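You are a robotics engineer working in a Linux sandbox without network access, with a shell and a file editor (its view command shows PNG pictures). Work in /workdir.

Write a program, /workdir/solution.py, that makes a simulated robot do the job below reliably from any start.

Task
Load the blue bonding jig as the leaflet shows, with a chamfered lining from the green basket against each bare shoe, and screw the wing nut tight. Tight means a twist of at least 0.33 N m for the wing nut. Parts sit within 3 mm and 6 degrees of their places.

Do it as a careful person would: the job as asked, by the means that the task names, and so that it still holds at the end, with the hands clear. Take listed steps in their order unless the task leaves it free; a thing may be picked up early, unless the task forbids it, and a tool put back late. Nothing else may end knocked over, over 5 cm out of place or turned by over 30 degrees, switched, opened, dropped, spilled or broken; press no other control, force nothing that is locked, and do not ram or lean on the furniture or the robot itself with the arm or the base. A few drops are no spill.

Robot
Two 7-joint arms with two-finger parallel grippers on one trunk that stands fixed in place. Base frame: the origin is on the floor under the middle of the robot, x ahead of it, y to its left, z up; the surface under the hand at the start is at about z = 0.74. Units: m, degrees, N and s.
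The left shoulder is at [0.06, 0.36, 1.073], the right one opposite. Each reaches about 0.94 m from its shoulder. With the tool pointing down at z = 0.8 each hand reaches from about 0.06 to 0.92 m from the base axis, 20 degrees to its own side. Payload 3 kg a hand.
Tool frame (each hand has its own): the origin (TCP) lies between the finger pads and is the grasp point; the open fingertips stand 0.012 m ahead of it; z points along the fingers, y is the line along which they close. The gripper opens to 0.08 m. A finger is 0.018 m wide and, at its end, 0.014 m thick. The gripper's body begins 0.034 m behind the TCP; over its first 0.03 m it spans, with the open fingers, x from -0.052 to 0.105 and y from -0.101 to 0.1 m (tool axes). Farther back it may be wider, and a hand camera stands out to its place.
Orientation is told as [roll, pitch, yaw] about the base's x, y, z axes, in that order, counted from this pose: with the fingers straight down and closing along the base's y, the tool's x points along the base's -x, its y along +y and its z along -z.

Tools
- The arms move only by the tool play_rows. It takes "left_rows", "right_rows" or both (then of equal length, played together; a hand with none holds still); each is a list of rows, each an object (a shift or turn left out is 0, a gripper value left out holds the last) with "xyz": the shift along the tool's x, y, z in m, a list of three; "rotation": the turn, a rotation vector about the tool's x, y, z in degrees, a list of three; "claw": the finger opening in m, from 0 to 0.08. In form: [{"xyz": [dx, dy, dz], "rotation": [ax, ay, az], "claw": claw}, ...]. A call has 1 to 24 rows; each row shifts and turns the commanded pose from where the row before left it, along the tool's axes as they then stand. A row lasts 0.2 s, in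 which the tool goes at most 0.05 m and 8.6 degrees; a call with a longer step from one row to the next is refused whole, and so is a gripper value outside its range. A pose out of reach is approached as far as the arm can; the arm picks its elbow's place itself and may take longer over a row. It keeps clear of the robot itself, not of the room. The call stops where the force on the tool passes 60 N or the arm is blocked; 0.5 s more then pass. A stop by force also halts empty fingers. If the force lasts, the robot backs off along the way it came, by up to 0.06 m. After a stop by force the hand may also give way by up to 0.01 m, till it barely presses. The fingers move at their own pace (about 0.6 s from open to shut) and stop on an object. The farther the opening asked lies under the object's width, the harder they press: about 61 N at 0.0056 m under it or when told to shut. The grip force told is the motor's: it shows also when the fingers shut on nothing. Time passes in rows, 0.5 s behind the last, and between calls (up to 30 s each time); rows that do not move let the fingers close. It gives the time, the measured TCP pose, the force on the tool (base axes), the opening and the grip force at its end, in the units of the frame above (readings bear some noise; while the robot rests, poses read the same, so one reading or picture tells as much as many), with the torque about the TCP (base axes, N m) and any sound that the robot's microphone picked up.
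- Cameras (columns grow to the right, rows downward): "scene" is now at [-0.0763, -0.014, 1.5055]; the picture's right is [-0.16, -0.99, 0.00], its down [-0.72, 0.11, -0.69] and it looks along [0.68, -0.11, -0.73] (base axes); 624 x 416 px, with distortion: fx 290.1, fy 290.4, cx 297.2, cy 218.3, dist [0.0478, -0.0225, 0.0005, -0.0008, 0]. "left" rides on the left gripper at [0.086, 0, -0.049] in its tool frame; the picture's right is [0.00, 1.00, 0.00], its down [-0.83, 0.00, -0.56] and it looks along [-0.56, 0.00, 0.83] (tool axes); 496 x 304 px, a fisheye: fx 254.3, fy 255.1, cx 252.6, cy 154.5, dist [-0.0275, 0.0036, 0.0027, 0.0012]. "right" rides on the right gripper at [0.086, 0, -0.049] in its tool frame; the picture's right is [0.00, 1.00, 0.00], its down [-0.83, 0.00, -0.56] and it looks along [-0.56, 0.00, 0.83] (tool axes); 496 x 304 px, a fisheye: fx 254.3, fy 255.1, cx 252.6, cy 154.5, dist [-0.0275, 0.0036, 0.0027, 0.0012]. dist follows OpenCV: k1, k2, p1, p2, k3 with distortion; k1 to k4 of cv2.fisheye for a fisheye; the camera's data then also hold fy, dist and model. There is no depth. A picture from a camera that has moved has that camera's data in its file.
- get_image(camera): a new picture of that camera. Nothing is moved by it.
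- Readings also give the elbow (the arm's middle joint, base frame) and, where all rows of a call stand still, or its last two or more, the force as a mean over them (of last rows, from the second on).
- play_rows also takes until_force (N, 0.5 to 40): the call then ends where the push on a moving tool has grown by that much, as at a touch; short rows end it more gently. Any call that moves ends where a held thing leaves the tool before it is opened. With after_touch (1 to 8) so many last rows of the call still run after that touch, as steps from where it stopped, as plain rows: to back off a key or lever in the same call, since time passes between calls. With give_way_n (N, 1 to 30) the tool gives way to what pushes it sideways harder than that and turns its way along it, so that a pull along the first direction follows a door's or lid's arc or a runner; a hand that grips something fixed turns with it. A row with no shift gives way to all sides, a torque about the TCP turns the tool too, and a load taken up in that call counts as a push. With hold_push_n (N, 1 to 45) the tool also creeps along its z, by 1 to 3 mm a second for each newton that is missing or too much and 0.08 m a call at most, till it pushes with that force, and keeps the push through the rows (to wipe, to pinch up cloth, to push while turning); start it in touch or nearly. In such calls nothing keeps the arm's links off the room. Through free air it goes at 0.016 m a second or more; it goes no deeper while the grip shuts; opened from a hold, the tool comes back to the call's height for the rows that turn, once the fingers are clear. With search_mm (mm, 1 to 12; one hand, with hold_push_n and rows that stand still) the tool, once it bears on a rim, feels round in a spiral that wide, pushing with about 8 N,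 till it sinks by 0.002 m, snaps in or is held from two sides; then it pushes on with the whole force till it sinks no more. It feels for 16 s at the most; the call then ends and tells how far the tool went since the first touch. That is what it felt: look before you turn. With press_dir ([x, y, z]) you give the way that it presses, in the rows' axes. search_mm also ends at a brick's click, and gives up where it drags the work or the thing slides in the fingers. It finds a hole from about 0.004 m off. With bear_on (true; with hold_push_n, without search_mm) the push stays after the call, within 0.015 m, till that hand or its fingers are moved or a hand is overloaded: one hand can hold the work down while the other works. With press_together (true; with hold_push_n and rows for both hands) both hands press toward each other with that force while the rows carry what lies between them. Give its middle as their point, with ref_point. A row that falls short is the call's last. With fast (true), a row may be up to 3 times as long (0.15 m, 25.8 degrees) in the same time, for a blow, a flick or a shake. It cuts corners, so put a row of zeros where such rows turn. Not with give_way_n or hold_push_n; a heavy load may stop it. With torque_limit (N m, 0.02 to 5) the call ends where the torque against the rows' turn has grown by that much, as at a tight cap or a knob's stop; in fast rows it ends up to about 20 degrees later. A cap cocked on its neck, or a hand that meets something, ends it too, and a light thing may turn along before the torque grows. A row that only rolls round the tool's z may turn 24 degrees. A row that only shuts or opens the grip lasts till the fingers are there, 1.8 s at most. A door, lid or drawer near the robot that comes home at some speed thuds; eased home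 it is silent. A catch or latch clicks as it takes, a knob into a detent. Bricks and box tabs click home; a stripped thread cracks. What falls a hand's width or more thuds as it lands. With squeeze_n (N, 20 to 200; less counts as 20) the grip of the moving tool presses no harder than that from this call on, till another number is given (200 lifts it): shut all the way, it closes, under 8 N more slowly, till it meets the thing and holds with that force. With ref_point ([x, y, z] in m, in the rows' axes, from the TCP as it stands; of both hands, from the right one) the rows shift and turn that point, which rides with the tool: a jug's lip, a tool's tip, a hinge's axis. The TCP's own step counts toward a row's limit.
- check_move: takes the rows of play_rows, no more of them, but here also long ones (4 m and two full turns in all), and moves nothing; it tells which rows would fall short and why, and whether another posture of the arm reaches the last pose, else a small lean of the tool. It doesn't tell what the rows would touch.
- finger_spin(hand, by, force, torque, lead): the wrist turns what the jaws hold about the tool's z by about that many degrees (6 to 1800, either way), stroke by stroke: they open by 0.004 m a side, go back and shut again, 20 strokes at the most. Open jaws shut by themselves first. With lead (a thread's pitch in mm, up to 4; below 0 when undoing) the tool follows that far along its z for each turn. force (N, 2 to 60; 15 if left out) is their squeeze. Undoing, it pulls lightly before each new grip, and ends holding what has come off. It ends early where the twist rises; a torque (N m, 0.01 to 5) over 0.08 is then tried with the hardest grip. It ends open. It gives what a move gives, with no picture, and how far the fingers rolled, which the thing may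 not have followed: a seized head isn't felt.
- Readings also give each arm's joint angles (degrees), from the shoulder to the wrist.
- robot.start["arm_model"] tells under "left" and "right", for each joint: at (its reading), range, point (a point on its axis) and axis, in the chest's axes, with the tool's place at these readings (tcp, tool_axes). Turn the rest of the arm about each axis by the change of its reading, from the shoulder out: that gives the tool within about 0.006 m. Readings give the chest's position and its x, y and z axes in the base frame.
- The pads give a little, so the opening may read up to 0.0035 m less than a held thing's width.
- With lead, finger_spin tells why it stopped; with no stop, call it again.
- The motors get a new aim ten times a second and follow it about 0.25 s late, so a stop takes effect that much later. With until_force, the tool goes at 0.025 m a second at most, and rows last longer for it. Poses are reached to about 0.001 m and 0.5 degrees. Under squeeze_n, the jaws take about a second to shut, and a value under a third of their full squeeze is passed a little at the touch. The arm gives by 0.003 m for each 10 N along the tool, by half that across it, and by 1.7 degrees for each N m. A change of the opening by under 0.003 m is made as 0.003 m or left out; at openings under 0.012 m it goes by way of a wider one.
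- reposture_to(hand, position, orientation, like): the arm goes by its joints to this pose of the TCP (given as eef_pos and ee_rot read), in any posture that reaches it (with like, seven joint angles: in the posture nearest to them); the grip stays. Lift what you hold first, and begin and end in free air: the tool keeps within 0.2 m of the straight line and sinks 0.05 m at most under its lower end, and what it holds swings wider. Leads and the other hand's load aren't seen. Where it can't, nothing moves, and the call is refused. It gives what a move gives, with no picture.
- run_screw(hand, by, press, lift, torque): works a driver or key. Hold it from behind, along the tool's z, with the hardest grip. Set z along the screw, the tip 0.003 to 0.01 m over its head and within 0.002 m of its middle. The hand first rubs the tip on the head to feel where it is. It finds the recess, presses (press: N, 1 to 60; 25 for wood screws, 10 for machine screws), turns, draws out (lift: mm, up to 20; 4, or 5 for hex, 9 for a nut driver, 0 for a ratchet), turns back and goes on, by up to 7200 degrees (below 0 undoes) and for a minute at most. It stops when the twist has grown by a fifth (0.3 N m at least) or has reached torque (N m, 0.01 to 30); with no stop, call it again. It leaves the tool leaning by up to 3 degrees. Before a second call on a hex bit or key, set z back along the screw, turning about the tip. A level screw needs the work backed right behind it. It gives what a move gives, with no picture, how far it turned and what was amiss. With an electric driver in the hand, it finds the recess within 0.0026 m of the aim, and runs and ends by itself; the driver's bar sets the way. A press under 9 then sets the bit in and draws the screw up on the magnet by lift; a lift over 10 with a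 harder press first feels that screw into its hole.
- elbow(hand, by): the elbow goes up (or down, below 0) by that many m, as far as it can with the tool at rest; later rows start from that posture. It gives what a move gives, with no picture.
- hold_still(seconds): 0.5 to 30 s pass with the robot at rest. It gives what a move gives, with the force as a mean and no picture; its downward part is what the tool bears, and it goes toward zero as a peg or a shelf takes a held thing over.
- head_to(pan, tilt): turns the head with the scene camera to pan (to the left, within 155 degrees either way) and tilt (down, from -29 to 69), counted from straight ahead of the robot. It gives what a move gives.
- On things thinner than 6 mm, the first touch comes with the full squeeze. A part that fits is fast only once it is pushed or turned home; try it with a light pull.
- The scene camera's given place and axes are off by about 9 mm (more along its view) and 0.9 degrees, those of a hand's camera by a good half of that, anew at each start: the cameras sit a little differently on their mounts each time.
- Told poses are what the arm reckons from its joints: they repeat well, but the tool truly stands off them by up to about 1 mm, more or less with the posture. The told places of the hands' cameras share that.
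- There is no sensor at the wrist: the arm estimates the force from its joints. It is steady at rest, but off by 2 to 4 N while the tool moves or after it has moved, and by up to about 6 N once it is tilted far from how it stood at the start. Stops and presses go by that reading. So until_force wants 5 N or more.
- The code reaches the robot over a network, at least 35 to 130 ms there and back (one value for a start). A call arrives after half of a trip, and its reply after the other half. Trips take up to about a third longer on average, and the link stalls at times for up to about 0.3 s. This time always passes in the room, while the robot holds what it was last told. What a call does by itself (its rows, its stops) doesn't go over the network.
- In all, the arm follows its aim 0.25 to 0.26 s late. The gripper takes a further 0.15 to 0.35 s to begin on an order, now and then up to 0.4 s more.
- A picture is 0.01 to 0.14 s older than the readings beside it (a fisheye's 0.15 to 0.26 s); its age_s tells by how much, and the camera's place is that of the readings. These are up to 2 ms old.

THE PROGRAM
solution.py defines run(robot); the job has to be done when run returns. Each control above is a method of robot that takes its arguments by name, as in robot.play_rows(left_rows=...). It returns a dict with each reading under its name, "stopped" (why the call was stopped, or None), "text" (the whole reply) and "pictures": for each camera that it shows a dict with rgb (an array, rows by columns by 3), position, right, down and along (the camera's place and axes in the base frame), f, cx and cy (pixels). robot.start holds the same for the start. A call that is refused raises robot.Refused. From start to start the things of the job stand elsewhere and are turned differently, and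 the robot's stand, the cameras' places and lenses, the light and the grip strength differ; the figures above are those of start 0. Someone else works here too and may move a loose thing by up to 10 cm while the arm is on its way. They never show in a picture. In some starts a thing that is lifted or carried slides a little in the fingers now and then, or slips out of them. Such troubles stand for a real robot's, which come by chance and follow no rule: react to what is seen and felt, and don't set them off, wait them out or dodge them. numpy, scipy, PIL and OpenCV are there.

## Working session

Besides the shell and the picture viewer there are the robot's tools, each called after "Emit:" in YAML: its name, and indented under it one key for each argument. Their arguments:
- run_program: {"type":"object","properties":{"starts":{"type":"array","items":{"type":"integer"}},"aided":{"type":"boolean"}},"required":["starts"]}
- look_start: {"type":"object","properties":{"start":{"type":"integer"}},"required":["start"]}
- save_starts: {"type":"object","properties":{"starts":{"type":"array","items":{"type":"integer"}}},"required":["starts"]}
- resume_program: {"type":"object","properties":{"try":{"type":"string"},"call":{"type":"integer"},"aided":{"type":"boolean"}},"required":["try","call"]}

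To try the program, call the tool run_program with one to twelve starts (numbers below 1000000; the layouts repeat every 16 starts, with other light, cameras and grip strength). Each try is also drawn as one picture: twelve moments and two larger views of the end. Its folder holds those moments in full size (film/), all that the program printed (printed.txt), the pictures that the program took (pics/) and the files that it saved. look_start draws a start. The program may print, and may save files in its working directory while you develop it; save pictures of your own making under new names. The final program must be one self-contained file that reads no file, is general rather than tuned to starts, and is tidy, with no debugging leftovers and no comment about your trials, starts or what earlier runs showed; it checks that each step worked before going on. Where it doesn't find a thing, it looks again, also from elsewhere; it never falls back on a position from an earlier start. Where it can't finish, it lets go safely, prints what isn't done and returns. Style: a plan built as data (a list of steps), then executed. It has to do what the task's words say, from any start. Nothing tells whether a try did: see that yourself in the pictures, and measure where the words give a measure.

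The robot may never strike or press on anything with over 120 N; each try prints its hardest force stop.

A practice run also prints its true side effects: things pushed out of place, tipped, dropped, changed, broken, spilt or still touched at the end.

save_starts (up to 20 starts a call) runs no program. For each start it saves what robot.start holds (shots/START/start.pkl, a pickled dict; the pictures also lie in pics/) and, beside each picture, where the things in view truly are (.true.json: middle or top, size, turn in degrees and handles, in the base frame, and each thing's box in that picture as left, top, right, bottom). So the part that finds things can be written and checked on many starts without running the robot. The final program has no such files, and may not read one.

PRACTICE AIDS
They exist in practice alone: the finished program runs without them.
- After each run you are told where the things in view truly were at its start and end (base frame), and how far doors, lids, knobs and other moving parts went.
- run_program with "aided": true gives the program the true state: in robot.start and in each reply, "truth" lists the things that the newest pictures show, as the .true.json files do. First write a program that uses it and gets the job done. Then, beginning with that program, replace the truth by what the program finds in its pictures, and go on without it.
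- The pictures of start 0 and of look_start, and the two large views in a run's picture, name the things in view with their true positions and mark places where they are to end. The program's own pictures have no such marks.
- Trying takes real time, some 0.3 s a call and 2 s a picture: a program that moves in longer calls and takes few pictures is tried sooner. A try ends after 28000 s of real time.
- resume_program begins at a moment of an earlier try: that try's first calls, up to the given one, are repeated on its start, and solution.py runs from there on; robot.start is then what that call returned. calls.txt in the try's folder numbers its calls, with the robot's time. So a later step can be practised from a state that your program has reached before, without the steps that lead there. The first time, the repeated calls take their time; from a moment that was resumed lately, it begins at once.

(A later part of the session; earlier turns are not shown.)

```bash
cd /workdir && cat dev/p8_job.py
```

```text
# ---------------------------------------------------------------- doing the job

HOVER, ATTEMPTS, WOUND_BACK = 55.0, 10, 140.0
LOOSE_PARTS_HEIGHT, CLUTTER_HEIGHT = 0.029, 0.048
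FEELERS = MM * np.array([(0, 0), (0, 0), (1.4, 0), (-1.4, 0), (0, 1.4), (0, -1.4)])


@dataclass
class Way:
    """How a part gets to a seat: grasp is the tool's pose at the grip, held the part's pose in the tool."""
    hand: Hand
    grip: Grip
    part: Part
    grasp: np.ndarray
    held: np.ndarray
    seat: np.ndarray


class Job:
    def __init__(self, robot):
        self.robot, self.bench = robot, Bench()
        self.hands = [Hand(robot, "right"), Hand(robot, "left")]
        self.active, self.scene = None, None
        self.way, self.holding = None, False
        self.failures = []          # ways that ended in trouble

    # ------------------------------------------------------------ getting about

    def travel(self, hand, goal, load=None, opening=None):
        """Rise, cross at the least height that clears everything, and come down on the goal."""
        bench, start, boxes = self.bench, hand.aim, hand_boxes(max(hand.opening, opening or 0), 0)
        if load is not None:
            boxes = np.concatenate([boxes, [[load.min(0), load.max(0)]]])
        clouds = bench.clouds(margin=7.0)

        def clear(pose):
            unseen = LOOSE_PARTS_HEIGHT if bench.from_stud(pose[:3, 3]) < 0.26 else CLUTTER_HEIGHT
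            return (np.isfinite(hand.strain(pose, 12)) and lowest(pose, boxes) > bench.table + unseen
                    and lowest(pose, BODY_BOXES) > bench.table + CLUTTER_HEIGHT and np.isfinite(crowding(pose, boxes, clouds)))

        bearing = hand.bearing((start[:3, 3] + goal[:3, 3]) / 2)
        detours = [[]] + [[tool_pose((*(hand.shoulder[:2] + polar(away, bearing)), 0), yaw_and_tilt(like)[0])]
                          for away in (0.55, 0.42) for like in (start, goal)]
        for detour, height in itertools.product(detours, bench.table + np.arange(0.06 if load is None else 0.044, 0.33, 0.009)):
            stops = [raised(pose, max(height - pose[2, 3], 0) / MM) for pose in (start, *detour, goal)]
            if all(map(clear, stops)) and all(clear(p) for a, b in zip(stops, stops[1:]) for p in hand.path(a, b, 15)):
                hand.move(*stops, goal, stride=STRIDE if load is None else LOADED_STRIDE, opening=opening)
                return
        raise Trouble(f"the {hand.side} hand has no clear way")

    def unwind(self, hand):
        """Bring an arm that has wound itself up back to its first posture, high over the table."""
        if hand.wound_up():
            with suppress(Trouble):
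                hand.move(raised(hand.aim, max(self.bench.table + 0.27 - hand.aim[2, 3], 0) / MM), stride=LOADED_STRIDE)
            hand.reposture()
            print("DBG unwound", hand.joints)

    def use(self, hand):
        """Make this the hand at work: the other one goes aside, and this one's camera is calibrated."""
        if self.active:
            self.unwind(self.active)
        if self.active not in (None, hand):
            self.travel(self.active, self.active.park)
        self.active = hand
        if not hand.calibrated:
            self.calibrate(hand)

    def viewpoint(self, hand, target, distance, yaw, pitch):
        """The cost and the pose of the best look at a target, near this heading (from the arm's) and pitch."""
        poses = [(0.03 * abs(y) + 0.1 * abs(p) + hand.strain(pose), pose)
                 for y in (0, 25, -25, 50, -50) for p in (0, -10, -20, -30, -40) if pitch + p > -26
                 for pose in [hand.looking_at(target, distance, hand.bearing(target) + yaw + y, pitch + p)]]
        boxes, clouds = hand_boxes(OPEN), self.bench.clouds(margin=15.0)
        return cheapest(poses, lambda pose: crowding(pose, boxes, clouds) + 3 * self.bench.screened(target, (pose @ hand.camera)[:3, 3])
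                        if lowest(pose, boxes) > self.bench.table + 0.088 else np.inf)

    # ------------------------------------------------------------ finding things

    def get_bearings(self):
        """Put both arms aside and find the jig, the basket and the leaflets with the head's camera."""
        for hand in self.hands:
            hand.move(hand.park, opening=OPEN)
        pan, tilt = self.robot.start["head pan, tilt"]
        for turned in (0, 30, -30, 60, -60):
            if turned:
                self.robot.head_to(pan=pan + turned, tilt=tilt)
            self.scene = View(self.robot.get_image(camera="scene")["pictures"]["scene"])
            jig = find_blue_plate(self.scene, Map((0.6, 0), 0.7, 0.003), TABLE_GUESS + PLATE_THICK * MM)
            if jig is not None:
                self.bench.set_jig(jig)
                self.map_room()
                return
        raise Trouble("the blue jig was not found")

    def map_room(self):
        """Place the basket and the leaflets by the head's picture, shifted so that its jig falls on the known one."""
        bench, jig = self.bench, self.bench.jig[:3, 3]
        shown = find_blue_plate(self.scene, Map(jig, 0.2, 0.003), jig[2])
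        if shown is not None:
            self.scene.pose = shift(*(jig - shown[:3, 3])) @ self.scene.pose
        beyond = np.linalg.norm(jig[:2] - self.scene.pose[:2, 3])
        bench.boards = find_boards(self.scene, Map(jig, 0.8, 0.003), bench.table, beyond)
        guess, = scan(self.scene, Map(jig, 0.5, 0.004), BASKET, BASKETS.tint, bench.table, np.arange(0, 180, 3), 1)
        bench.basket = Part(BASKETS, guess)

    def calibrate(self, hand):
        """Look at the jig from several sides to learn where it is and how the hand's camera truly sits."""
        bench, first = self.bench, not any(h.calibrated for h in self.hands)
        views, spotted, guess = [], [], bench.jig
        for distance, yaw, pitch in ((0.21, 0, 25), (0.17, -75, 22), (0.17, 0, -15), (0.17, 75, 22), (0.17, 60, -5),
                                     (0.19, -45, 0), (0.24, 30, 15), (0.24, -30, 15)):
            pose = self.viewpoint(hand, guess[:3, 3] + 0.01 * UP, distance, yaw, pitch)[1]
            if pose is None or len(views) == 5:
                continue
            self.travel(hand, pose, opening=OPEN)
            view = hand.look()
            unsure = first and not views
            if unsure:
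                plate = find_blue_plate(view, Map(guess[:3, 3], 0.16, 0.002), guess[2, 3])
                guess = guess if plate is None else plate
            others = [(p.kind.shape, p.pose) for p in bench.placed]
            support, jig = spot_jig(view, guess, others, (0, 90, 180, 270) if unsure else (0,))
            if support > 0.6:
                views, spotted, guess = views + [view], spotted + [jig], level(jig)
        if len(views) < 3:
            raise Trouble(f"the {hand.side} camera does not make out the jig")
        hand.mount, jig = calibrate(views, spotted)
        hand.calibrated = True
        print("DBG calibrated", hand.side, len(views), as_six(hand.mount), as_six(jig))
        if first:
            bench.set_jig(jig)
            self.map_room()

    def find_basket(self):
        self.bench.basket.quality = 0.0
        self.survey({BASKETS: 1}, self.bench.basket.middle)

    def take_stock(self):
        self.use(self.hands[0])
        self.find_basket()
        self.survey({SHOES: 3, RINGS: 1, CONES: 1, WASHERS: 1, NUTS: 1})

    def look_at(self, spot, distance, yaw, pitch):
        """A view of a spot by the hand that has it easier, or None if neither gets there."""
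        looks = [(cost + 4 * (hand is not self.active), hand, pose) for hand in self.hands
                 for cost, pose in [self.viewpoint(hand, spot, distance, yaw, pitch)] if pose is not None]
        if looks:
            _, hand, pose = min(looks, key=lambda look: look[0])
            self.use(hand)
            with suppress(Trouble):
                self.travel(hand, pose, opening=OPEN)
                return hand.look()
        return None

    def survey(self, wanted, near=None):
        """Look over the table, outward from a place, till as many of each kind are known as wanted."""
        bench = self.bench
        missing = lambda: [kind for kind, count in wanted.items() if len(bench.known(kind)) < count]
        away = bench.jig[:3, 3] - bench.basket.middle
        spots = bench.spots_round(bench.jig[:3, 3] + 0.13 * away / np.linalg.norm(away) if near is None else near)
        for yaw, distance in ((0, 0.27), (60, 0.22), (-60, 0.22)):
            views = []
            for spot in spots[:40 if yaw == 0 else 9]:
                if not missing():
                    return
                if not any(view.shows_well(spot) for view in views) and (view := self.look_at(spot, distance, yaw, 22)):
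                    views.append(view)
                    for kind in missing():
                        bench.notice(view, kind)
                    print("DBG survey", spot, [(p.kind.name, round(p.quality, 2)) for p in bench.loose])

    def search(self):
        """Look for the part that has gone astray: round its last place from three sides, then all over the table."""
        bench, lost = self.bench, self.bench.astray
        if lost.kind is LININGS:
            self.find_basket()
        for spot in bench.spots_round(lost.middle)[:9]:
            views = [view for yaw in (-50, 0, 50) if (view := self.look_at(spot, 0.22, yaw, 22 - abs(yaw) / 3))]
            for leanings in ([UPRIGHT], [turn(*polar(20, way)) for way in range(0, 360, 60)]):
                if bench.astray and len(views) > 1:
                    bench.notice_fallen(views, spot, leanings)
            for view in views:
                if bench.astray:
                    bench.notice(view, lost.kind)
            if not bench.astray:
                return
        self.survey({lost.kind: len(bench.known(lost.kind)) + 1}, lost.middle)
        bench.astray = None

    def find(self, kind):
        """The parts of a kind to choose from; one that lies on the jig goes first."""
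        bench = self.bench
        if bench.astray:
            self.search()
        elif not bench.known(kind):
            self.survey({kind: 1}, bench.basket.middle if kind is LININGS else None)
        if not bench.known(kind):
            raise Hopeless(f"no {kind.name} was found")
        return [part for part in bench.known(kind) if bench.from_stud(part.cloud).min() < 0.065] or bench.known(kind)

    # ------------------------------------------------------------ choosing a way

    def grasp_cost(self, hand, grip, part, grasp):
        boxes = hand_boxes(grip.opening, grip.width)
        cost = self.bench.table_cost(grasp, boxes) + 0.1 * hand.strain(raised(grasp, HOVER), 8)
        if not np.isfinite(cost) or gap(grasp, BODY_BOXES, part.cloud) < 4:
            return np.inf
        if part.tumbled and min(gap(raised(grasp, by), hand_boxes(grip.opening), part.cloud) for by in (0, 6, 12)) < 0.5:
            return np.inf
        cost += 5 * self.bench.screened(part.middle, (raised(grasp, 15) @ hand.camera)[:3, 3])
        for failed in self.failures:
            cost += 3 * (failed.hand is hand) * np.exp(-np.sum((as_six(inv(failed.grasp) @ grasp) / 25) ** 2))
        return cost + crowding(grasp, boxes, self.bench.clouds(without=part))

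    def release(self, grip, part, tool):
        """The cost of letting a part go with the tool at this pose, and how far (mm) above it that has to be."""
        bench, fall, boxes = self.bench, part.kind.fall, hand_boxes(grip.loose, grip.width)
        if not np.isfinite(bench.table_cost(raised(tool, fall), boxes)):
            return np.inf, fall
        clouds = bench.clouds(without=part)
        cost = lambda by, clouds: bench.table_cost(raised(tool, by), boxes) + crowding(raised(tool, by), boxes, clouds)
        free = lambda by: np.isfinite(cost(by, clouds))
        low, high = 0.0, 0.0 if free(0) else fall
        if not free(high):
            return np.inf, fall
        while high - low > 0.6:
            low, high = (low, (low + high) / 2) if free((low + high) / 2) else ((low + high) / 2, high)
        return 0.12 * high + cost(high, clouds[:-1]), high

    def best_seat(self, hand, grip, part, seats, twist):
        """The cost of putting a held part on the easiest of the seats, and that seat; the wrist is now at this twist."""
        twist, weight = (WOUND_BACK, 0.05) if part.kind is NUTS else (twist, 0.003)
        ends = [(hand.strain(seat @ grip.pose()), seat) for place in seats for seat in part.kind.spun(place)]
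        ends = [(cost + weight * abs(hand.twist(seat @ grip.pose()) - twist), seat) for cost, seat in ends if np.isfinite(cost)]
        return cheapest(ends, lambda seat: self.release(grip, part, seat @ grip.pose())[0])

    def choose(self, grips, parts, seats):
        """The easiest way to bring one of the parts to one of the seats, or None."""
        ways = {}

        def effort(option):
            hand, grip = option
            grasps = [(hand.strain(grasp) + 0.12 * abs(roll), (part, grasp)) for part in parts for roll in grip.rolls
                      for grasp in part.kind.spun(part.pose) @ grip.pose(roll)]
            taking, taken = cheapest(grasps, lambda item: self.grasp_cost(hand, grip, *item))
            if taken is None:
                return np.inf
            putting, seat = self.best_seat(hand, grip, taken[0], seats, hand.twist(taken[1]))
            ways[option] = Way(hand, grip, *taken, inv(grip.pose()), seat)
            return taking + putting

        cost, option = cheapest([(1.5 * (hand is not self.active) + 1.5 * (not hand.calibrated) + grip.cost, (hand, grip))
                                 for hand in self.hands for grip in grips], effort)
        print("DBG choose", round(cost, 1), option[0].side, as_six(option[1].tips)[:3], option[1].opening, "lean", *(round(lean(p)) for p in (ways[option].part.pose, ways[option].seat, ways[option].grasp @ DOWN, ways[option].seat @ option[1].pose() @ DOWN))) if option and parts[0].quality else 0
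        return ways.get(option)

    def plan(self, kind, seats):
        """A way to a seat on the jig or, where there is none, to a better place on the table; and which it is."""
        parts = self.find(kind)
        upright = [part for part in parts if lean(part.pose) < 10]
        way = (kind is LININGS and self.choose(kind.grips, upright, seats[:1])) or self.choose(kind.grips, upright, seats)
        if way:
            return way, True
        for part in sorted(parts, key=lambda part: lean(part.pose)):
            for places in self.bench.free_places(part):
                while way := self.choose([*kind.grips, *kind.other_grips], [part], places):
                    if lean(way.seat) > 1 or self.choose(kind.grips, [Part(kind, way.seat)], seats):
                        return way, False
                    places = [place for place in places if misfit(kind, place, way.seat)[1] > 1]
        self.bench.lose(parts[0])
        raise Trouble(f"no hand can bring the {kind.name} to its seat")

    # ------------------------------------------------------------ taking and putting

    def approach(self, kind, seats):
        """Bring a hand over a part that is still where it was seen; returns its way and whether that leads to the jig."""
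        for _ in range(5):
            way, direct = self.plan(kind, seats)
            self.way, hand, grip, part = way, way.hand, way.grip, way.part
            self.use(hand)
            before = part.pose
            self.travel(hand, raised(way.grasp, HOVER), opening=grip.opening)
            if self.bench.look_again(hand.look(), part):
                way.grasp = part.pose @ inv(before) @ way.grasp
                if max(misfit(kind, part.pose, before)) < 15 and np.isfinite(self.grasp_cost(hand, grip, part, way.grasp)):
                    return way, direct
        raise Trouble(f"the {kind.name} is not where it was seen")

    def pick(self, way):
        """Take a part; from here on its place counts as unknown, till it is seen again."""
        hand, grip, part, name = way.hand, way.grip, way.part, way.part.kind.name
        hold = inv(part.pose) @ way.grasp
        top = (part.cloud[:, 2].max() - lowest(way.grasp, hand_boxes(grip.opening))) / MM
        hand.move(raised(way.grasp, top + 5), stride=15)
        self.bench.lose(part)
        if not self.bench.look_closely(hand.look(), part):
            raise Trouble(f"the {name} has moved")
        hand.trim(raised(part.pose @ hold, top + 3))
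        left = hand.lower((hand.pose[2, 3] - (part.pose @ hold)[2, 3]) / MM)
        print("DBG grasp off", as_six(inv(part.pose @ hold) @ hand.pose), left)
        if left > 1.5:
            raise Trouble(f"the fingers met something at the {name}")
        hand.grip(grip.width - 8)
        print("DBG width", hand.opening)
        if not grip.holds(hand.opening):
            raise Trouble(f"the grip missed the {name}")
        self.holding = True
        hand.move(raised(hand.aim, 22), stride=5)
        self.check_hold(way)

    def check_hold(self, way):
        """Feel whether the part is still in the fingers; if not, it lies somewhere on the way since it was last felt."""
        part, now = self.bench.astray, way.hand.pose @ way.held
        if not way.grip.holds(way.hand.opening):
            part.pose = shift(*(now - part.pose)[:3, 3] / 2) @ part.pose
            raise Trouble(f"the {part.kind.name} slipped from the fingers")
        part.pose = now

    def carry_to(self, way, height):
        self.travel(way.hand, raised(way.seat @ inv(way.held), height), load=carry(way.held, way.part.kind.shape.points))
        self.check_hold(way)

    def see_hold(self, way):
        """Measure how the part sits in the fingers; returns the view and whether the part shows in it."""
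        view = way.hand.look()
        held = self.bench.held_in(view, way.part.kind, way.grip)
        way.held = way.held if held is None else held
        return view, held is not None

    def line_up(self, way, aside):
        """Measure the held part against the jig and bring it just over its seat; returns the tool's seated pose."""
        hand, kind = way.hand, way.part.kind
        for _ in range(3):
            view, seen = self.see_hold(way)
            if not seen:
                raise Trouble(f"the {kind.name} is not seen in the fingers")
            jig = self.bench.jig_in(view, [(kind.shape, view.tool @ way.held)])
            goal = level(jig) @ inv(self.bench.jig) @ way.seat @ inv(way.held) @ shift(*aside)
            off = as_six(inv(goal) @ raised(hand.pose, (goal[2, 3] - hand.pose[2, 3]) / MM))
            print("DBG line up", as_six(inv(self.bench.jig) @ jig), off)
            if np.linalg.norm(off[:3]) < 4 and np.linalg.norm(off[3:]) < 4:
                break
            hand.move(raised(goal, kind.entry + 8), stride=NEAR_STRIDE)
        hand.trim(raised(goal, kind.entry + 3))
        self.check_hold(way)
        return goal

    def feel_in(self, way):
        """Lower a held part onto its seat, trying again a little aside if it catches; returns the tool's seated pose."""
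        hand, kind = way.hand, way.part.kind
        for aside in FEELERS[:, ::-1] if kind is LININGS else FEELERS:
            goal = self.line_up(way, aside)
            above = lambda: (hand.pose[2, 3] - goal[2, 3]) / MM
            end = THREAD_LENGTH - 3 if kind is NUTS else self.release(way.grip, way.part, goal)[1] + 0.3
            hand.lower(above() - end, until=TOUCH if kind is NUTS else FIRM_TOUCH)
            print("DBG lowered", end, above(), hand.force)
            if above() < (THREAD_LENGTH + 2.2 if kind is NUTS else max(kind.fall, end + 1.2) + 0.8):
                return goal
            hand.move(raised(goal, kind.entry + 8), stride=5)
        raise Trouble(f"the {kind.name} does not go onto its seat")

    def let_go(self, hand, grip):
        hand.grip(grip.loose)
        self.holding = False
        hand.move(raised(hand.aim, 15), stride=5)
        hand.move(raised(hand.aim, HOVER - 15), opening=OPEN)

    def set_aside(self, way):
        """Set the part down on the table, to take it anew."""
        hand = way.hand
        self.carry_to(way, 30)
        self.see_hold(way)
        goal = way.seat @ inv(way.held)
        hand.move(raised(goal, 28), stride=NEAR_STRIDE)
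        hand.lower(28 - self.release(way.grip, way.part, goal)[1])
        self.let_go(hand, way.grip)

    def fetch(self, kind, seats):
        """Take a part with a grip that brings it to a free seat; on the way it may be set down and taken anew."""
        for _ in range(4):
            way, direct = self.approach(kind, self.bench.free_seats(kind, seats))
            self.pick(way)
            if direct:
                self.carry_to(way, kind.entry + 9)
                return way
            self.set_aside(way)
        raise Trouble(f"no grip brings the {kind.name} to its seat")

    def confirm(self, hand, kind, seat):
        """Check, from more sides if in doubt, that a part sits on its seat; one that is seen off it counts as loose again."""
        bench, seen = self.bench, []
        for yaw in (None, 50, -50):
            pose = None if yaw is None else self.viewpoint(hand, carry(seat, kind.shape.middle), 0.16, yaw, 5)[1]
            if pose is not None:
                self.travel(hand, pose, opening=OPEN)
            part, (distance, angle) = bench.seated_in(hand.look(), kind, seat)
            print("DBG seated", kind.name, round(part.quality, 2), as_six(inv(seat) @ part.pose), distance, angle)
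            if part.quality > 0.45 and distance < 3.5 and angle < 5:
                bench.placed.append(Part(kind, seat, part.quality))
                bench.astray = None
                return
            seen.append(part)
        part = max(seen, key=lambda part: part.quality)
        if part.quality > 0.6:
            bench.add(part)
        raise Trouble(f"the {kind.name} is not on its seat")

    def load(self, kind, seats):
        """Put a part on a free seat, unless one that slipped from the fingers has fallen onto it."""
        for part, seat in itertools.product(self.find(kind), self.bench.free_seats(kind, seats)):
            if max(misfit(kind, part.pose, seat)) < 4:
                self.bench.lose(part)
                self.confirm(self.active, kind, seat)
                return
        way = self.fetch(kind, seats)
        self.feel_in(way)
        self.let_go(way.hand, way.grip)
        self.confirm(way.hand, kind, way.seat)

    # ------------------------------------------------------------ the wing nut

    def start_thread(self, kind, seats):
        """Set the nut on the stud and give it its first turn under a light push."""
        way = self.fetch(kind, seats)
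        hand = way.hand
        seated = self.feel_in(way)[2, 3]
        stud, start, stroke = (hand.pose @ way.held)[:3, 3], raised(hand.aim, -1.5), hand.twist(hand.aim) + 90
        stopped = hand.play([about(stud, turn(z=-angle)) @ raised(start, -PITCH * angle / 360)
                             for angle in np.linspace(0, stroke, int(stroke / SWING) + 2)], torque_limit=TIGHT / 2)
        print("DBG nut started", (hand.pose[2, 3] - seated) / MM, stopped, hand.force, hand.moment)
        nut = shift(*way.seat[:3, 3]) @ shift(z=hand.pose[2, 3] - seated) @ turn(z=heading(hand.pose @ way.held))
        self.let_go(hand, way.grip)
        self.confirm(hand, kind, nut)

    def tighten(self):
        """Turn the nut by its hub, half a turn a stroke, till the twist has risen twice at the seat."""
        hand, bench, nut = self.active, self.bench, self.bench.placed[-1]
        seat, wide = bench.jig @ shift(z=NUT_SEAT * MM), BY_THE_WINGS.opening
        tools = [nut.pose @ turn(z=angle) @ BY_THE_HUB.pose() for angle in (0, 180)]
        tool = min(tools, key=lambda pose: abs(hand.twist(pose) - 40))
        self.travel(hand, raised(tool, 24), opening=wide)
        if hand.lower((hand.pose[2, 3] - tool[2, 3]) / MM) > 2:
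            raise Trouble("the fingers met something at the wing nut")
        hand.trim(tool)
        height, stops = (nut.pose[2, 3] - seat[2, 3]) / MM, 0
        while stops < 2:
            if height < -4.5:
                raise Trouble("the wing nut does not come tight")
            hand.grip(0)
            if abs(hand.opening - BY_THE_HUB.width) > 3:
                raise Trouble("the grip missed the wing nut")
            before = hand.twist(hand.pose)
            stopped = hand.roll(60 if stops else before + 90, 2.6 if stops else 23 if height > 4 else SWING,
                                PITCH * (height > 0), torque_limit=TIGHT)
            stroke = before - hand.twist(hand.pose)
            print("DBG stroke", round(height, 1), round(stroke), hand.force, hand.moment, round(hand.opening, 1))
            if stopped and "torque" not in stopped:
                raise Trouble(f"the turn was held up: {stopped}")
            height, stops = height - PITCH * stroke / 360, stops + 1 if stopped else 0
            nut.pose = about(seat[:3, 3], turn(z=-stroke)) @ raised(nut.pose, -PITCH * stroke / 360)
            if stops < 2 and hand.twist(hand.pose) < -45:
                hand.grip(wide)
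                hand.roll(-180)
        self.let_go(hand, BY_THE_WINGS)
        bench.placed.remove(nut)
        part, (distance, angle) = bench.seated_in(hand.look(), NUTS, shift(*seat[:3, 3]) @ turn(z=heading(nut.pose)))
        bench.placed.append(part)
        print("DBG tight", round(part.quality, 2), as_six(inv(seat) @ part.pose), distance, angle)
        if height > 3 and (part.quality < 0.45 or distance > 3):
            raise Hopeless("the wing nut jams before it is down")

    # ------------------------------------------------------------ carrying out the plan

    def recover(self):
        """After a trouble: set down what the hand still holds, and bring the hand into free air."""
        hand, way, holding = self.active, self.way, self.holding
        self.way, self.holding = None, False
        self.failures += [way] if way else []
        if hand is None:
            return
        hand.move(raised(hand.aim, 10 if holding else 0), stride=5)
        if holding and way.grip.holds(hand.opening):
            self.unwind(hand)
            seats = (self.best_seat(hand, way.grip, way.part, places, hand.twist(hand.aim))[1]
                     for places in self.bench.free_places(way.part))
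            way.seat = next((seat for seat in seats if seat is not None), way.part.pose)
            self.set_aside(way)
        else:
            hand.grip(way.grip.opening if way else hand.opening + 14)
            hand.move(raised(hand.aim, max(self.bench.table + 0.11 - hand.aim[2, 3], 0.005) / MM), stride=NEAR_STRIDE)

    def carry_out(self, action, *arguments):
        """Do one step of the plan, with new attempts after troubles; returns whether it is done."""
        troubled = False
        for _ in range(ATTEMPTS):
            try:
                if troubled:
                    self.recover()
                getattr(self, action)(*arguments)
                self.way = None
                return True
            except (Trouble, self.robot.Refused) as trouble:
                print(f"Trouble: {trouble}.")
                troubled = True
                if isinstance(trouble, Hopeless):
                    break
        return False

    def withdraw(self):
        """Let go of everything and put the arm aside."""
        for _ in range(3):
            try:
                self.recover()
                if self.active:
                    self.unwind(self.active)
                    self.travel(self.active, self.active.park, opening=OPEN)
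                return
            except (Trouble, self.robot.Refused) as trouble:
                print(f"Trouble: {trouble}.")
```

```bash
cd /workdir && cat dev/p7_bench.py dev/p6_kinds.py
```

```text
# ---------------------------------------------------------------- what is known of the bench

TABLE_GUESS, BASKET_HEIGHT, GOOD, FAIR = 0.74, 76.0, 1.17, 0.92
BASKET_WALLS = MM * np.vstack(
    [np.c_[wall, np.full(len(wall), z)] for z in (10, 25, 40, 55, 66, 76)
     for wall in [np.vstack(rounded(116 + z * 0.32, 70 + z * 0.3, 25))[::7]]]
    + [np.c_[rim, np.full(len(rim), z)] for z in (66, 76) for rim in [np.vstack(rounded(147, 100, 28))[::7]]])


def level(pose):
    return shift(*pose[:3, 3]) @ turn(z=heading(pose))


def misfit(kind, pose, wanted):
    """How far a part is from a pose: the distance of its middle (mm) and the angle (degrees) that matters."""
    off = inv(wanted) @ pose
    angle = np.hypot(lean(off), wrap(heading(off), kind.period) if kind.period else 0)
    return np.linalg.norm(carry(off, kind.shape.middle) - kind.shape.middle) / MM, angle


class Bench:
    """The jig, the table, the parts on both, and the other things that the hands must keep off."""

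    def __init__(self):
        self.jig, self.table, self.basket, self.rest = None, TABLE_GUESS, None, None
        self.boards, self.loose, self.placed = [], [], []
        self.ground = []            # places that are known to be on the table
        self.astray = None          # a part that has left its known place, where it was last seen or felt

    # ------------------------------------------------------------ room

    def set_jig(self, pose):
        self.jig, self.table = level(pose), pose[2, 3] - (PLATE_THICK + 0.4) * MM

    def from_stud(self, points):
        return np.linalg.norm(points[..., :2] - self.jig[:2, 3], axis=-1)

    def bodies(self, without=None):
        """What may hide a thing from a camera."""
        return [(JIG, self.jig)] + [part.body for part in self.placed + self.loose if part is not without]

    def clouds(self, without=None, margin=0.0):
        """What a hand must keep off, each with its margin; the jig with its load comes last."""
        clouds = [(board, 12.0) for board in self.boards]
        if self.basket:
            clouds.append((carry(self.basket.pose, BASKET_WALLS), 4.0))
        if self.rest is not None:
            clouds.append((carry(self.rest, REST.cloud), 0.7))
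        clouds += [(p.cloud, 1.5) for p in self.loose if p is not without]
        work = [carry(self.jig, JIG.cloud)] + [p.cloud for p in self.placed if p is not without]
        return [(points, max(least, margin)) for points, least in clouds + [(np.vstack(work), 0.7)]]

    def table_cost(self, tool, boxes):
        """What it costs to have the hand this low; infinite where it comes too close to the table."""
        body = (lowest(tool, BODY_BOXES) - self.table) / MM
        return 0.1 * max(45 - body, 0) if body > 8 and lowest(tool, boxes) > self.table + 2 * MM else np.inf

    def in_basket(self, point, half=(0.122, 0.076)):
        return bool(np.all(np.abs(carry(inv(self.basket.pose), point)[:2]) < half))

    def screened(self, point, eye):
        """Whether the basket's wall stands between a point and an eye."""
        at_rim = point + (eye - point) * np.clip((self.table + BASKET_HEIGHT * MM - point[2]) / (eye[2] - point[2]), 0, 1)
        return self.in_basket(point) != self.in_basket(at_rim, BASKET.box[1, :2])

    def behind_boards(self, point):
        return any(cKDTree(board[:, :2]).query(point[:2])[0] < 0.02 or
                   np.cross(board[-1] - board[0], point - board[0])[2] > 0 for board in
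                   (b[b[:, 2] < self.table + MM] for b in self.boards))

    def spots_round(self, place):
        """Spots on the table to look at, those nearest to a place first."""
        spots = np.r_[place[:2], self.table] + grid(450, 450, 0, step=150)
        return [spot for spot in sorted(spots, key=lambda spot: np.linalg.norm(spot - place) + 0.1 * self.from_stud(spot))
                if self.from_stud(spot) < 0.55 and not self.behind_boards(spot)]

    def free_seats(self, kind, seats):
        """The seats that hold no part of this kind yet, those next to the basket first."""
        seats = [self.jig @ seat for seat in seats]
        seats = [seat for seat in seats if all(misfit(kind, p.pose, seat)[0] > 15 for p in self.placed if p.kind is kind)]
        return sorted(seats, key=lambda seat: np.linalg.norm(carry(seat, kind.shape.middle) - self.basket.middle))

    def free_places(self, part):
        """Lists of poses at which a part could be set down, well inside the table and clear of other things."""
        kind, hollows = part.kind, [carry(self.basket.pose, grid(100, 60, 0, step=20)), *(p.middle for p in self.known(RINGS))]
        taken = cKDTree(np.vstack([points for points, _ in self.clouds(without=part)] + hollows)[:, :2])
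        ground = np.vstack([*self.ground, carry(self.jig, JIG.points), carry(self.basket.pose, BASKET_WALLS)])
        hull = cv2.convexHull(ground[:, :2].astype(np.float32))
        spots = np.r_[self.jig[:2, 3], self.table] + grid(240, 240, 0, step=15)
        inland = np.array([cv2.pointPolygonTest(hull, tuple(spot[:2]), True) for spot in spots])
        room = taken.query(spots[:, :2])[0] - np.linalg.norm(kind.shape.points - kind.shape.middle, axis=1).max()
        merit = np.minimum(room, 0.06) + 0.6 * np.minimum(inland, 0.05) - 0.2 * self.from_stud(spots)
        merit[(room < 0.008) | (inland < -0.01) | (self.from_stud(spots) > 0.24)] = -np.inf
        best = []
        while len(best) < 3 and np.isfinite(merit.max()):
            best.append(spots[merit.argmax()])
            merit[np.linalg.norm(spots - best[-1], axis=1) < 0.09] = -np.inf
        for tilt, spot in itertools.product([UPRIGHT, *kind.tilts], best):
            poses = [shift(*spot) @ kind.lying(turned) for turned in kind.headings(tilt, 30)]
            yield [pose for pose in poses if abs(pose[0, 2]) < 0.6]

    # ------------------------------------------------------------ parts that lie about

    def known(self, kind):
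        if kind is BASKETS:
            return [self.basket] if self.basket.quality else []
        return [part for part in self.loose if part.kind is kind]

    def lose(self, part):
        self.loose.remove(part)
        self.astray = replace(part)

    def can_lie(self, part):
        """Whether a part touches the table, the jig or another part, without being sunk into the first two."""
        cloud = part.cloud
        over_table = cloud[:, 2].min() - self.table
        if over_table < -5 * MM or np.mean(JIG.holds(carry(inv(self.jig), cloud + 4 * MM * UP))) > 0.04:
            return False
        return over_table < 6 * MM or cKDTree(np.vstack([points for points, _ in self.clouds()])).query(cloud)[0].min() < 6 * MM

    def judge(self, view, part, match, others):
        """The quality of a part's fit, which is 0 if too little shows or its hue is wrong."""
        kind = part.kind
        thing, ground = colours(view, *part.body, others)
        standing_out = np.dot(kind.tint, thing - ground)
        right_hue = all(low < hue < high for hue, (low, high) in zip(thing[1:], kind.hues))
        too_pale = kind.hues != GREY and standing_out < 0.25 * any(kind.tint)
        if match.count < 0.35 * len(kind.shape.points) or not right_hue or too_pale:
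            return 0.0
        outline = best_shift(view, kind.shape, [part.pose], np.zeros((1, 3)), [*others, *view.fingers], 1.0)[0]
        return match.support() + outline + 0.5 * np.clip(standing_out, 0, 1)

    def fit(self, views, guess, others, reaches):
        """Fit a part in some views, also trying the poses that it is easily mistaken for."""
        kind, shape = guess.kind, guess.kind.shape
        support = lambda pose: np.mean([Match(v, v.pose, shape, pose, [*others, *v.fingers], 2.0).support() for v in views])
        pose, matches = refine_in_all(views, *guess.body, others, guess.freedom, reaches)
        if kind.lookalikes and (first := support(pose)) > 0.4:
            other = max((pose @ change for change in kind.lookalikes), key=support)
            if support(other) > first + 0.02 * (kind is SHOES):
                pose, matches = refine_in_all(views, shape, other, others, guess.freedom, (2, 1.5))
        part = replace(guess, pose=pose)
        part.quality = np.mean(sorted(self.judge(view, part, match, others) for view, match in zip(views, matches))[-2:])
        return part

    def examine(self, view, guess, span, others):
        """Fit a part within span (mm) of a guess."""
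        turns = (0, -6, 6, -12, 12) if guess.kind.period and guess.kind is not BASKETS else (0,)
        pose = best_shift(view, guess.kind.shape, [about(guess.middle, turn(z=a)) @ guess.pose for a in turns],
                          grid(span, span, 0, step=span / 8), [*others, *view.fingers], 1.0)[1]
        return self.fit([view], replace(guess, pose=pose), others, (3, 2, 1.5))

    def notice(self, view, kind):
        """Add the parts of this kind that a view shows standing on the table or in the basket."""
        centre = view.pose[:3, 3] + view.pose[:3, 2] * (self.table - view.pose[2, 3]) / view.pose[2, 2]
        area = Map(centre, 0.27, 0.004 if kind is BASKETS else 0.0015)
        yaws = np.arange(0, kind.period, {LININGS: 7.5, SHOES: 7.5, BASKETS: 3}.get(kind, 15)) if kind.period else [0]
        for floor in kind.floors:
            for pose in scan(view, area, kind.shape, kind.tint, self.table + floor * MM, yaws,
                             {LININGS: 7, SHOES: 5, BASKETS: 1}.get(kind, 3)):
                guess = Part(kind, pose)
                if kind is LININGS and not self.in_basket(guess.middle):
                    continue
                part = self.examine(view, guess, 12, [])
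                if part.quality > GOOD and np.linalg.norm(part.middle - view.pose[:3, 3]) < 0.42:
                    self.add(part)
                    if kind is WASHERS and floor and part in self.loose and self.see_rest(view, part):
                        return

    def notice_fallen(self, views, spot, leanings):
        """Add the part that has gone astray if the views show it near a spot, whichever way up and whatever on."""
        kind, others, found = self.astray.kind, self.bodies(), []
        space = Space(views, spot, others)
        for tilt in (UPRIGHT, *kind.rests):
            places = [space.best_place(kind.shape, kind.lying(turned))
                      for leaning in leanings for turned in kind.headings(leaning @ tilt, 10)]
            found += [self.fit(views, Part(kind, pose, tumbled=True), others, (4, 3, 2, 1.5))
                      for _, pose in sorted(places, key=lambda place: -place[0])[:4]]
        found = [part for part in found if self.can_lie(part)
                 and all(np.linalg.norm(part.middle - p.middle) > 0.012 for p in self.placed + self.loose if p.kind is kind)]
        print("DBG fallen", *(f"{p.quality:.2f} {(p.middle / MM).round()} {lean(p.pose):.0f};" for p in sorted(found, key=lambda p: -p.quality)[:3]))
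        part = max(found, key=lambda part: part.quality, default=None)
        if part and part.quality > GOOD:
            if lean(part.pose) < 4 and abs(part.cloud[:, 2].min() - self.table) < 2 * MM:
                part = Part(kind, shift(*part.pose[:2, 3], self.table) @ turn(z=heading(part.pose)), part.quality)
            self.add(part)

    def add(self, part):
        """Keep a sighting, unless a better one or the loaded jig has its place."""
        if part.kind is BASKETS:
            self.basket = part
            return
        rivals = [other for other in self.loose
                  if max(other.overlap(part), part.overlap(other)) > (0.5 if part.tumbled or other.tumbled else 0.2)]
        rank = lambda p: p.quality + (p.kind is CONES)
        on_plate = np.abs(carry(inv(self.jig), part.middle)[:2]).max() < PLATE * MM
        if all(rank(other) < rank(part) for other in rivals) and (part.tumbled or not on_plate):
            self.loose = [other for other in self.loose if other not in rivals] + [part]
            self.ground.append(part.middle)
            if self.astray and self.astray.kind is part.kind and all(other.kind is not part.kind for other in rivals):
                self.astray = None

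    def see_rest(self, view, washer):
        """Fit the rest under a washer; returns whether it is there."""
        others = [washer.body]
        poses = [shift(*washer.pose[:2, 3], self.table) @ turn(z=yaw) for yaw in range(0, 180, 6)]
        pose = best_shift(view, REST, poses, grid(4, 4, 0, step=2), others + view.fingers)[1]
        pose, match = refine(view, REST, pose, others, [2, 2, 0.4, 0.01, 0.01, 3])
        if match.support() > 0.55:
            self.rest = pose
        return match.support() > 0.55

    def look_again(self, view, part):
        """Bring a part's pose up to date; returns whether it is still there."""
        kind = part.kind
        seen = self.examine(view, part, 10, self.bodies(without=part))
        print("DBG again", kind.name, round(seen.quality, 2), as_six(inv(part.pose) @ seen.pose))
        if seen.quality < FAIR:
            self.lose(part)
            return False
        part.pose, part.quality = seen.pose, seen.quality
        if kind is WASHERS:
            self.see_rest(view, part)
        for other in self.loose:
            if other is not part and np.linalg.norm(other.middle - part.middle) < 0.05:
                seen = self.examine(view, other, 6, self.bodies(without=other))
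                other.pose = seen.pose if seen.quality > GOOD else other.pose
        return True

    def look_closely(self, view, part):
        """Fit a part once more, just before the grip; returns whether it is still there."""
        pose, match = refine(view, *part.body, self.bodies(without=part), np.minimum(part.freedom, 1), (7, 5, 3, 2, 1.5))
        print("DBG close", round(match.support(), 2), match.count, as_six(inv(part.pose) @ pose))
        if match.support() > 0.5:
            part.pose = pose
        return match.support() > 0.4

    # ------------------------------------------------------------ parts in the hand and on the jig

    def jig_in(self, view, others):
        """The jig as this view has it, which takes up the arm's error at this pose."""
        others = [part.body for part in self.placed + self.loose] + others
        pose, match = refine(view, JIG, self.jig, others, [1.0, 1.0, 0.5, 0.15, 0.15, 0.3], (4, 3, 2, 1.5))
        return pose if match.count > 150 and match.support() > 0.45 else self.jig

    def held_in(self, view, kind, grip):
        """The pose in the tool of a part that may have slid or turned in its grip; None if it is not seen there."""
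        shape, tool = kind.shape, view.tool
        pad, gripped = tool @ shift(z=8 * MM), tool @ inv(grip.pose())
        slid = lambda x, pose: pad @ nudge(x) @ inv(pad) @ pose
        overhang = carry(inv(grip.pose()), shape.middle)[1]
        sags = np.sign(overhang) * np.arange(0, 19, 2) if abs(overhang) > 0.03 else [0]
        poses = [slid([0, 0, 0, sag, swing, 0], gripped) for sag in sags for swing in (0, -3, 3, -6, 6, -10, 10, -18, 18)]
        shifts = (grid(2, 1, 4) + 3 * MM * UP) @ tool[:3, :3].T
        fits = []
        for start, doubt in ((gripped, 0), (best_shift(view, shape, poses, shifts, view.fingers, 1.0)[1], 0.05)):
            x, (match,) = fit_edges(lambda x: [(view, view.pose, shape, slid(x, start), view.fingers)],
                                    [0.7, 0.4, 0.7, 1.5, 2.0, 1.5], (4, 3, 2, 1.5))
            sideways = as_six(inv(pad) @ slid(x, start) @ inv(gripped) @ pad)[0]
            fits.append((match.support() - doubt * (1 + abs(sideways)), slid(x, start)))
            print("DBG held", round(match.support(), 2), match.count, as_six(inv(pad) @ slid(x, start) @ inv(gripped) @ pad))
        support, pose = max(fits, key=lambda fit: fit[0])
        return inv(tool) @ pose if support > 0.4 else None

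    def seated_in(self, view, kind, seat):
        """The part near a seat as a view shows it, and how far it is from that seat."""
        others = self.bodies()
        if kind is NUTS:
            turned = best_shift(view, NUT, [seat @ turn(z=a) for a in range(0, 180, 4)], grid(2, 2, 2), others + view.fingers)[1]
            seat = seat @ turn(z=heading(inv(seat) @ turned))
        error = level(self.jig_in(view, [(kind.shape, seat)])) @ inv(self.jig)
        view.pose = inv(error) @ view.pose
        fits = []
        for start in (seat, best_shift(view, kind.shape, [seat], grid(4, 4, 6) + 5 * MM * UP, others + view.fingers, 1.0)[1]):
            pose, match = refine(view, kind.shape, start, others, [1.5, 1.5, 1.5, 2, 2, 2 if kind.period else 0.01], (4, 3, 2, 1.5))
            fits.append(Part(kind, pose, match.support(), tumbled=True))
        part = max(fits, key=lambda fit: fit.quality + 0.03 * (fit is fits[0]))
        return part, misfit(kind, part.pose, seat)


# ---------------------------------------------------------------- the parts and the plan

@dataclass(eq=False)
class Grip:
    """A hold on a part (mm, degrees)."""
    tips: np.ndarray                # the pose of the fingertips in the part's frame
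    width: float                    # the opening with the part between the pads
    opening: float                  # the opening before the grip
    cost: float
    rolls: tuple                    # sideways leans of the hand, which the part follows as the fingers shut

    @property
    def loose(self):
        return min(max(self.width + 7, 14), OPEN)

    def holds(self, opening):
        return max(self.width - 4, 0.8) < opening < self.width + 3

    def pose(self, roll=0.0):
        """The tool's pose in the part's frame."""
        return (self.tips @ turn(x=roll) if roll else self.tips) @ shift(z=-FINGERTIP * MM)


def from_above(place, yaws, width, opening, cost=0.0, pitches=(0, 8, -8, 16, -16, 24, 32), rolls=(0,)):
    """Grips on an upright part, with the fingertips' lowest corner near a place."""
    return [Grip(tool_pose((place + 6 * abs(np.sin(np.radians(pitch))) * UP) * MM, yaw, pitch),
                 width, opening, cost + 0.1 * abs(pitch), rolls) for yaw in yaws for pitch in pitches]


def all_round(place, rotation, depth, width, opening, cost, rolls=(0,)):
    """Grips from all sides of a line (the y axis after a rotation), with the fingertips reaching past it by depth."""
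    return [Grip(nudge([*place, *rotation]) @ turn(z=yaw) @ turn(y=pitch) @ shift(z=depth * MM), width, opening, cost, rolls)
            for yaw in (0, 180) for pitch in np.arange(0, 360, 7.5)]


@dataclass(eq=False)
class Kind:
    """A sort of part: how it looks, how it is gripped and how it is let go (mm, degrees)."""
    name: str
    shape: Shape
    period: int                     # it looks the same after this turn; 0 if it is round
    hues: tuple                     # the ranges of its yellowness and redness
    tint: tuple                     # weights of the tints in which it stands out from the ground
    grips: tuple = ()               # holds with which it can be put on the jig
    other_grips: tuple = ()         # holds with which it can only be moved to a better place
    entry: float = 0.0              # the height over its seat at which it can first touch the jig
    fall: float = 0.0               # the greatest height over its seat at which it may be let go
    floors: tuple = (0,)            # the heights over the table at which it is looked for
    lookalikes: tuple = ()          # changes of its pose after which it looks nearly the same
    rests: tuple = ()               # the tilts at which it can lie after a fall, other than upright
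    tilts: tuple = ()               # the tilts at which it is set down to right it, the better ones first

    def __post_init__(self):
        self.spins = np.array([turn(z=angle) for angle in range(0, 360, self.period or 15)])

    def spun(self, pose):
        """The poses at which it looks just as at this one."""
        return pose @ self.spins

    def headings(self, tilt, step):
        """A tilt, turned in steps about the vertical as far as that makes it look different."""
        return [turn(z=yaw) @ tilt for yaw in range(0, (self.period or 1) if abs(tilt[2, 2]) > 0.99 else 360, step)]

    def lying(self, turned):
        """Its pose after a turn, with its middle over the origin and its lowest point on the ground."""
        return shift(*-carry(turned, self.shape.middle)[:2], -carry(turned, self.shape.points)[:, 2].min()) @ turned


@dataclass(eq=False)
class Part:
    kind: Kind
    pose: np.ndarray
    quality: float = 0.0
    tumbled: bool = False           # its height and tilt are not known from the floor that it stands on

    @property
    def middle(self):
        return carry(self.pose, self.kind.shape.middle)

    @property
    def body(self):
        return self.kind.shape, self.pose

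    @property
    def cloud(self):
        return carry(self.pose, self.kind.shape.cloud)

    @property
    def freedom(self):
        """How far a fit may be expected to shift and turn it (base axes)."""
        return np.array([3, 3, 3, 4, 4, 4] if self.tumbled else [3, 3, 0.4, 0.01, 0.01, 4 if self.kind.period else 0.01])

    def overlap(self, other):
        """The share of this part that, seen from above, lies on the other."""
        return np.mean(cKDTree(other.cloud[:, :2]).query(self.cloud[:, :2])[0] < 2 * MM)


GREY, ORANGE, BRASS = ((-0.2, 0.25), (-0.14, 0.17)), ((0.18, 1.05), (0.04, 0.46)), ((0.33, 1.9), (-0.03, 0.42))
LEANS = (0, 5, -5, 10, -10, 14, -14, 18, -18, 23, -23)


def lining_grips(places, rolls):
    """Grips on a lining's wall at these angles along it; those with its longer end before the camera cost less."""
    return [grip for angle in places for yaw in (90, -90) for z, opening, cost in ((11, 22, 0), (11.5, 12.5, 1.5), (14.5, 10, 4))
            for grip in from_above((*polar(51.7, angle), z), [angle + yaw], 4.5, opening,
                                   cost + abs(angle) * (0.06 if angle * yaw > 0 else 0.14), (0, 6, 12, 18, -6, -12, 24), rolls)]


SHOES = Kind("shoe", SHOE, 360, GREY, (0.2, 0, 0),
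             from_above((30.3, 0, 10.5), (0, 180), 76, OPEN) + from_above((30.3, 0, 14.5), (0, 180), 76, OPEN, 1.5),
             [grip for depth in (6, 3, 0) for grip in all_round((30.3, 0, 9.75), (0, 0, 0), depth, 76, OPEN, 4 - depth / 3)]
             + all_round((37.3, 0, 9.75), (90, 0, 0), 3, 19.5, 36, 2, (0, 12, -12))
             + [grip for angle in (0, 25, -25) for depth in (1, -4)
                for grip in all_round((*polar(37, angle), 9.75), (0, 0, angle + 90), depth, 23.4, 38, 3 - depth / 2, (0, 12, -12))[::2]],
             entry=16.1, fall=9.5, lookalikes=[shift(z=SHOE_HEIGHT * MM) @ turn(x=180)],
             rests=[turn(y=90), turn(y=-90)], tilts=[turn(y=a) for a in (30, -30, 37.5, -37.5, 90, -90, 105, -105, 180)])
RINGS = Kind("clamp ring", RING, 0, GREY, (-0.4, 0, 0), from_above((0, 57.6, 4.5), (0, 180), 6.3, 24), entry=19.5, fall=18.5)
LININGS = Kind("lining", LINING, 360, ORANGE, (0, 0.6, 1.4),
               lining_grips([0], LEANS) + lining_grips([12, -12, 22, -22], LEANS[:3]),
               lining_grips([12, -12, 22, -22], LEANS[3:]) + all_round((51, 0, 9.6), (90, 0, 0), 4, 19.2, 32, 3, LEANS[:5])
               + [grip for depth in (6, 3) for grip in all_round((43, 0, 9.6), (0, 0, 0), depth, 58.8, 68, 5 - depth / 3, LEANS[:5])],
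               entry=19.5, fall=11.5, floors=(3,), lookalikes=[turn(z=along_arc) for along_arc in np.arange(-18, 19, 1.5)],
               rests=[turn(y=90), turn(y=-90)], tilts=[turn(y=a) for a in (-15, 15, -22.5, 90)]
               + [turn(y=90) @ turn(z=a) for a in (75, -75, 82.5, -82.5, 180)])
CONES = Kind("spreader cone", CONE, 0, GREY, (0, 0, 0), from_above((0, 0, 18.5), [0], 29.5, 44),
             from_above((0, 0, 18.5), [0], 29.5, 44, 1, rolls=LEANS[3:5]) + all_round((0, 0, 14.5), (0, 0, 0), 4, 57.4, 70, 2),
             entry=44.2, fall=20, rests=[turn(y=180)], tilts=[turn(y=a) for a in (30, 60, 75, 82.5, 180)])
WASHERS = Kind("washer", WASHER, 0, GREY, (-0.2, -0.3, 0),
               from_above((0, 0, -4), [0], 29, 44) + from_above((0, 0, 2.1), [0], 29, 44, 4), entry=18.2, fall=9, floors=(12, 0))
BY_THE_HUB, = from_above((0, 0, 3), [0], 20.3, 36, pitches=[0])
BY_THE_WINGS, = from_above((0, 0, 8), [90], 48.6, 62, 1, pitches=[0])
NUTS = Kind("wing nut", NUT, 180, BRASS, (0, 1.2, 0), [BY_THE_HUB, BY_THE_WINGS],
            from_above((0, 0, 3), [0], 20.3, 36) + from_above((19, 0, 15), (0, 180), 3.8, 18, 4)
            + [grip for y in (0, 4, -4) for grip in from_above((0, y, 8), [90], 48.6, 58, 1 + abs(y) / 2)]
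            + all_round((0, 0, 14), (0, 0, 90), 4, 48.6, 60, 4, LEANS), entry=14.2, fall=6,
            rests=[turn(y=90) @ turn(z=a) for a in (70, 110)], tilts=[turn(y=a) @ turn(z=90) for a in (15, 30, 90)])
BASKETS = Kind("basket", BASKET, 180, ((-9, 9), (-9, 9)), (0, 0, 0))

CONE_SEAT, WASHER_SEAT, NUT_SEAT, THREAD_LENGTH, PITCH = 7.0, 33.3, 37.0, 10.0, 1.5
TIGHT = 0.8
ROUND_THE_JIG = [turn(z=station) for station in STATIONS]
ON_THE_WASHER = [shift(z=NUT_SEAT * MM) @ turn(z=angle) for angle in range(0, 180, 15)]

PLAN = [
    ("find the jig", "get_bearings"),
    ("find the parts", "take_stock"),
    ("put the first shoe on its pins", "load", SHOES, ROUND_THE_JIG),
    ("put the second shoe on its pins", "load", SHOES, ROUND_THE_JIG),
    ("put the third shoe on its pins", "load", SHOES, ROUND_THE_JIG),
    ("lay the clamp ring round the shoes", "load", RINGS, [shift()]),
    ("stand the first lining between a shoe and the ring", "load", LININGS, ROUND_THE_JIG),
    ("stand the second lining between a shoe and the ring", "load", LININGS, ROUND_THE_JIG),
    ("stand the third lining between a shoe and the ring", "load", LININGS, ROUND_THE_JIG),
    ("put the spreader cone on the stud", "load", CONES, [shift(z=CONE_SEAT * MM)]),
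    ("put the washer on the cone", "load", WASHERS, [shift(z=WASHER_SEAT * MM)]),
    ("start the wing nut on its thread", "start_thread", NUTS, ON_THE_WASHER),
    ("screw the wing nut tight", "tighten"),
]
```

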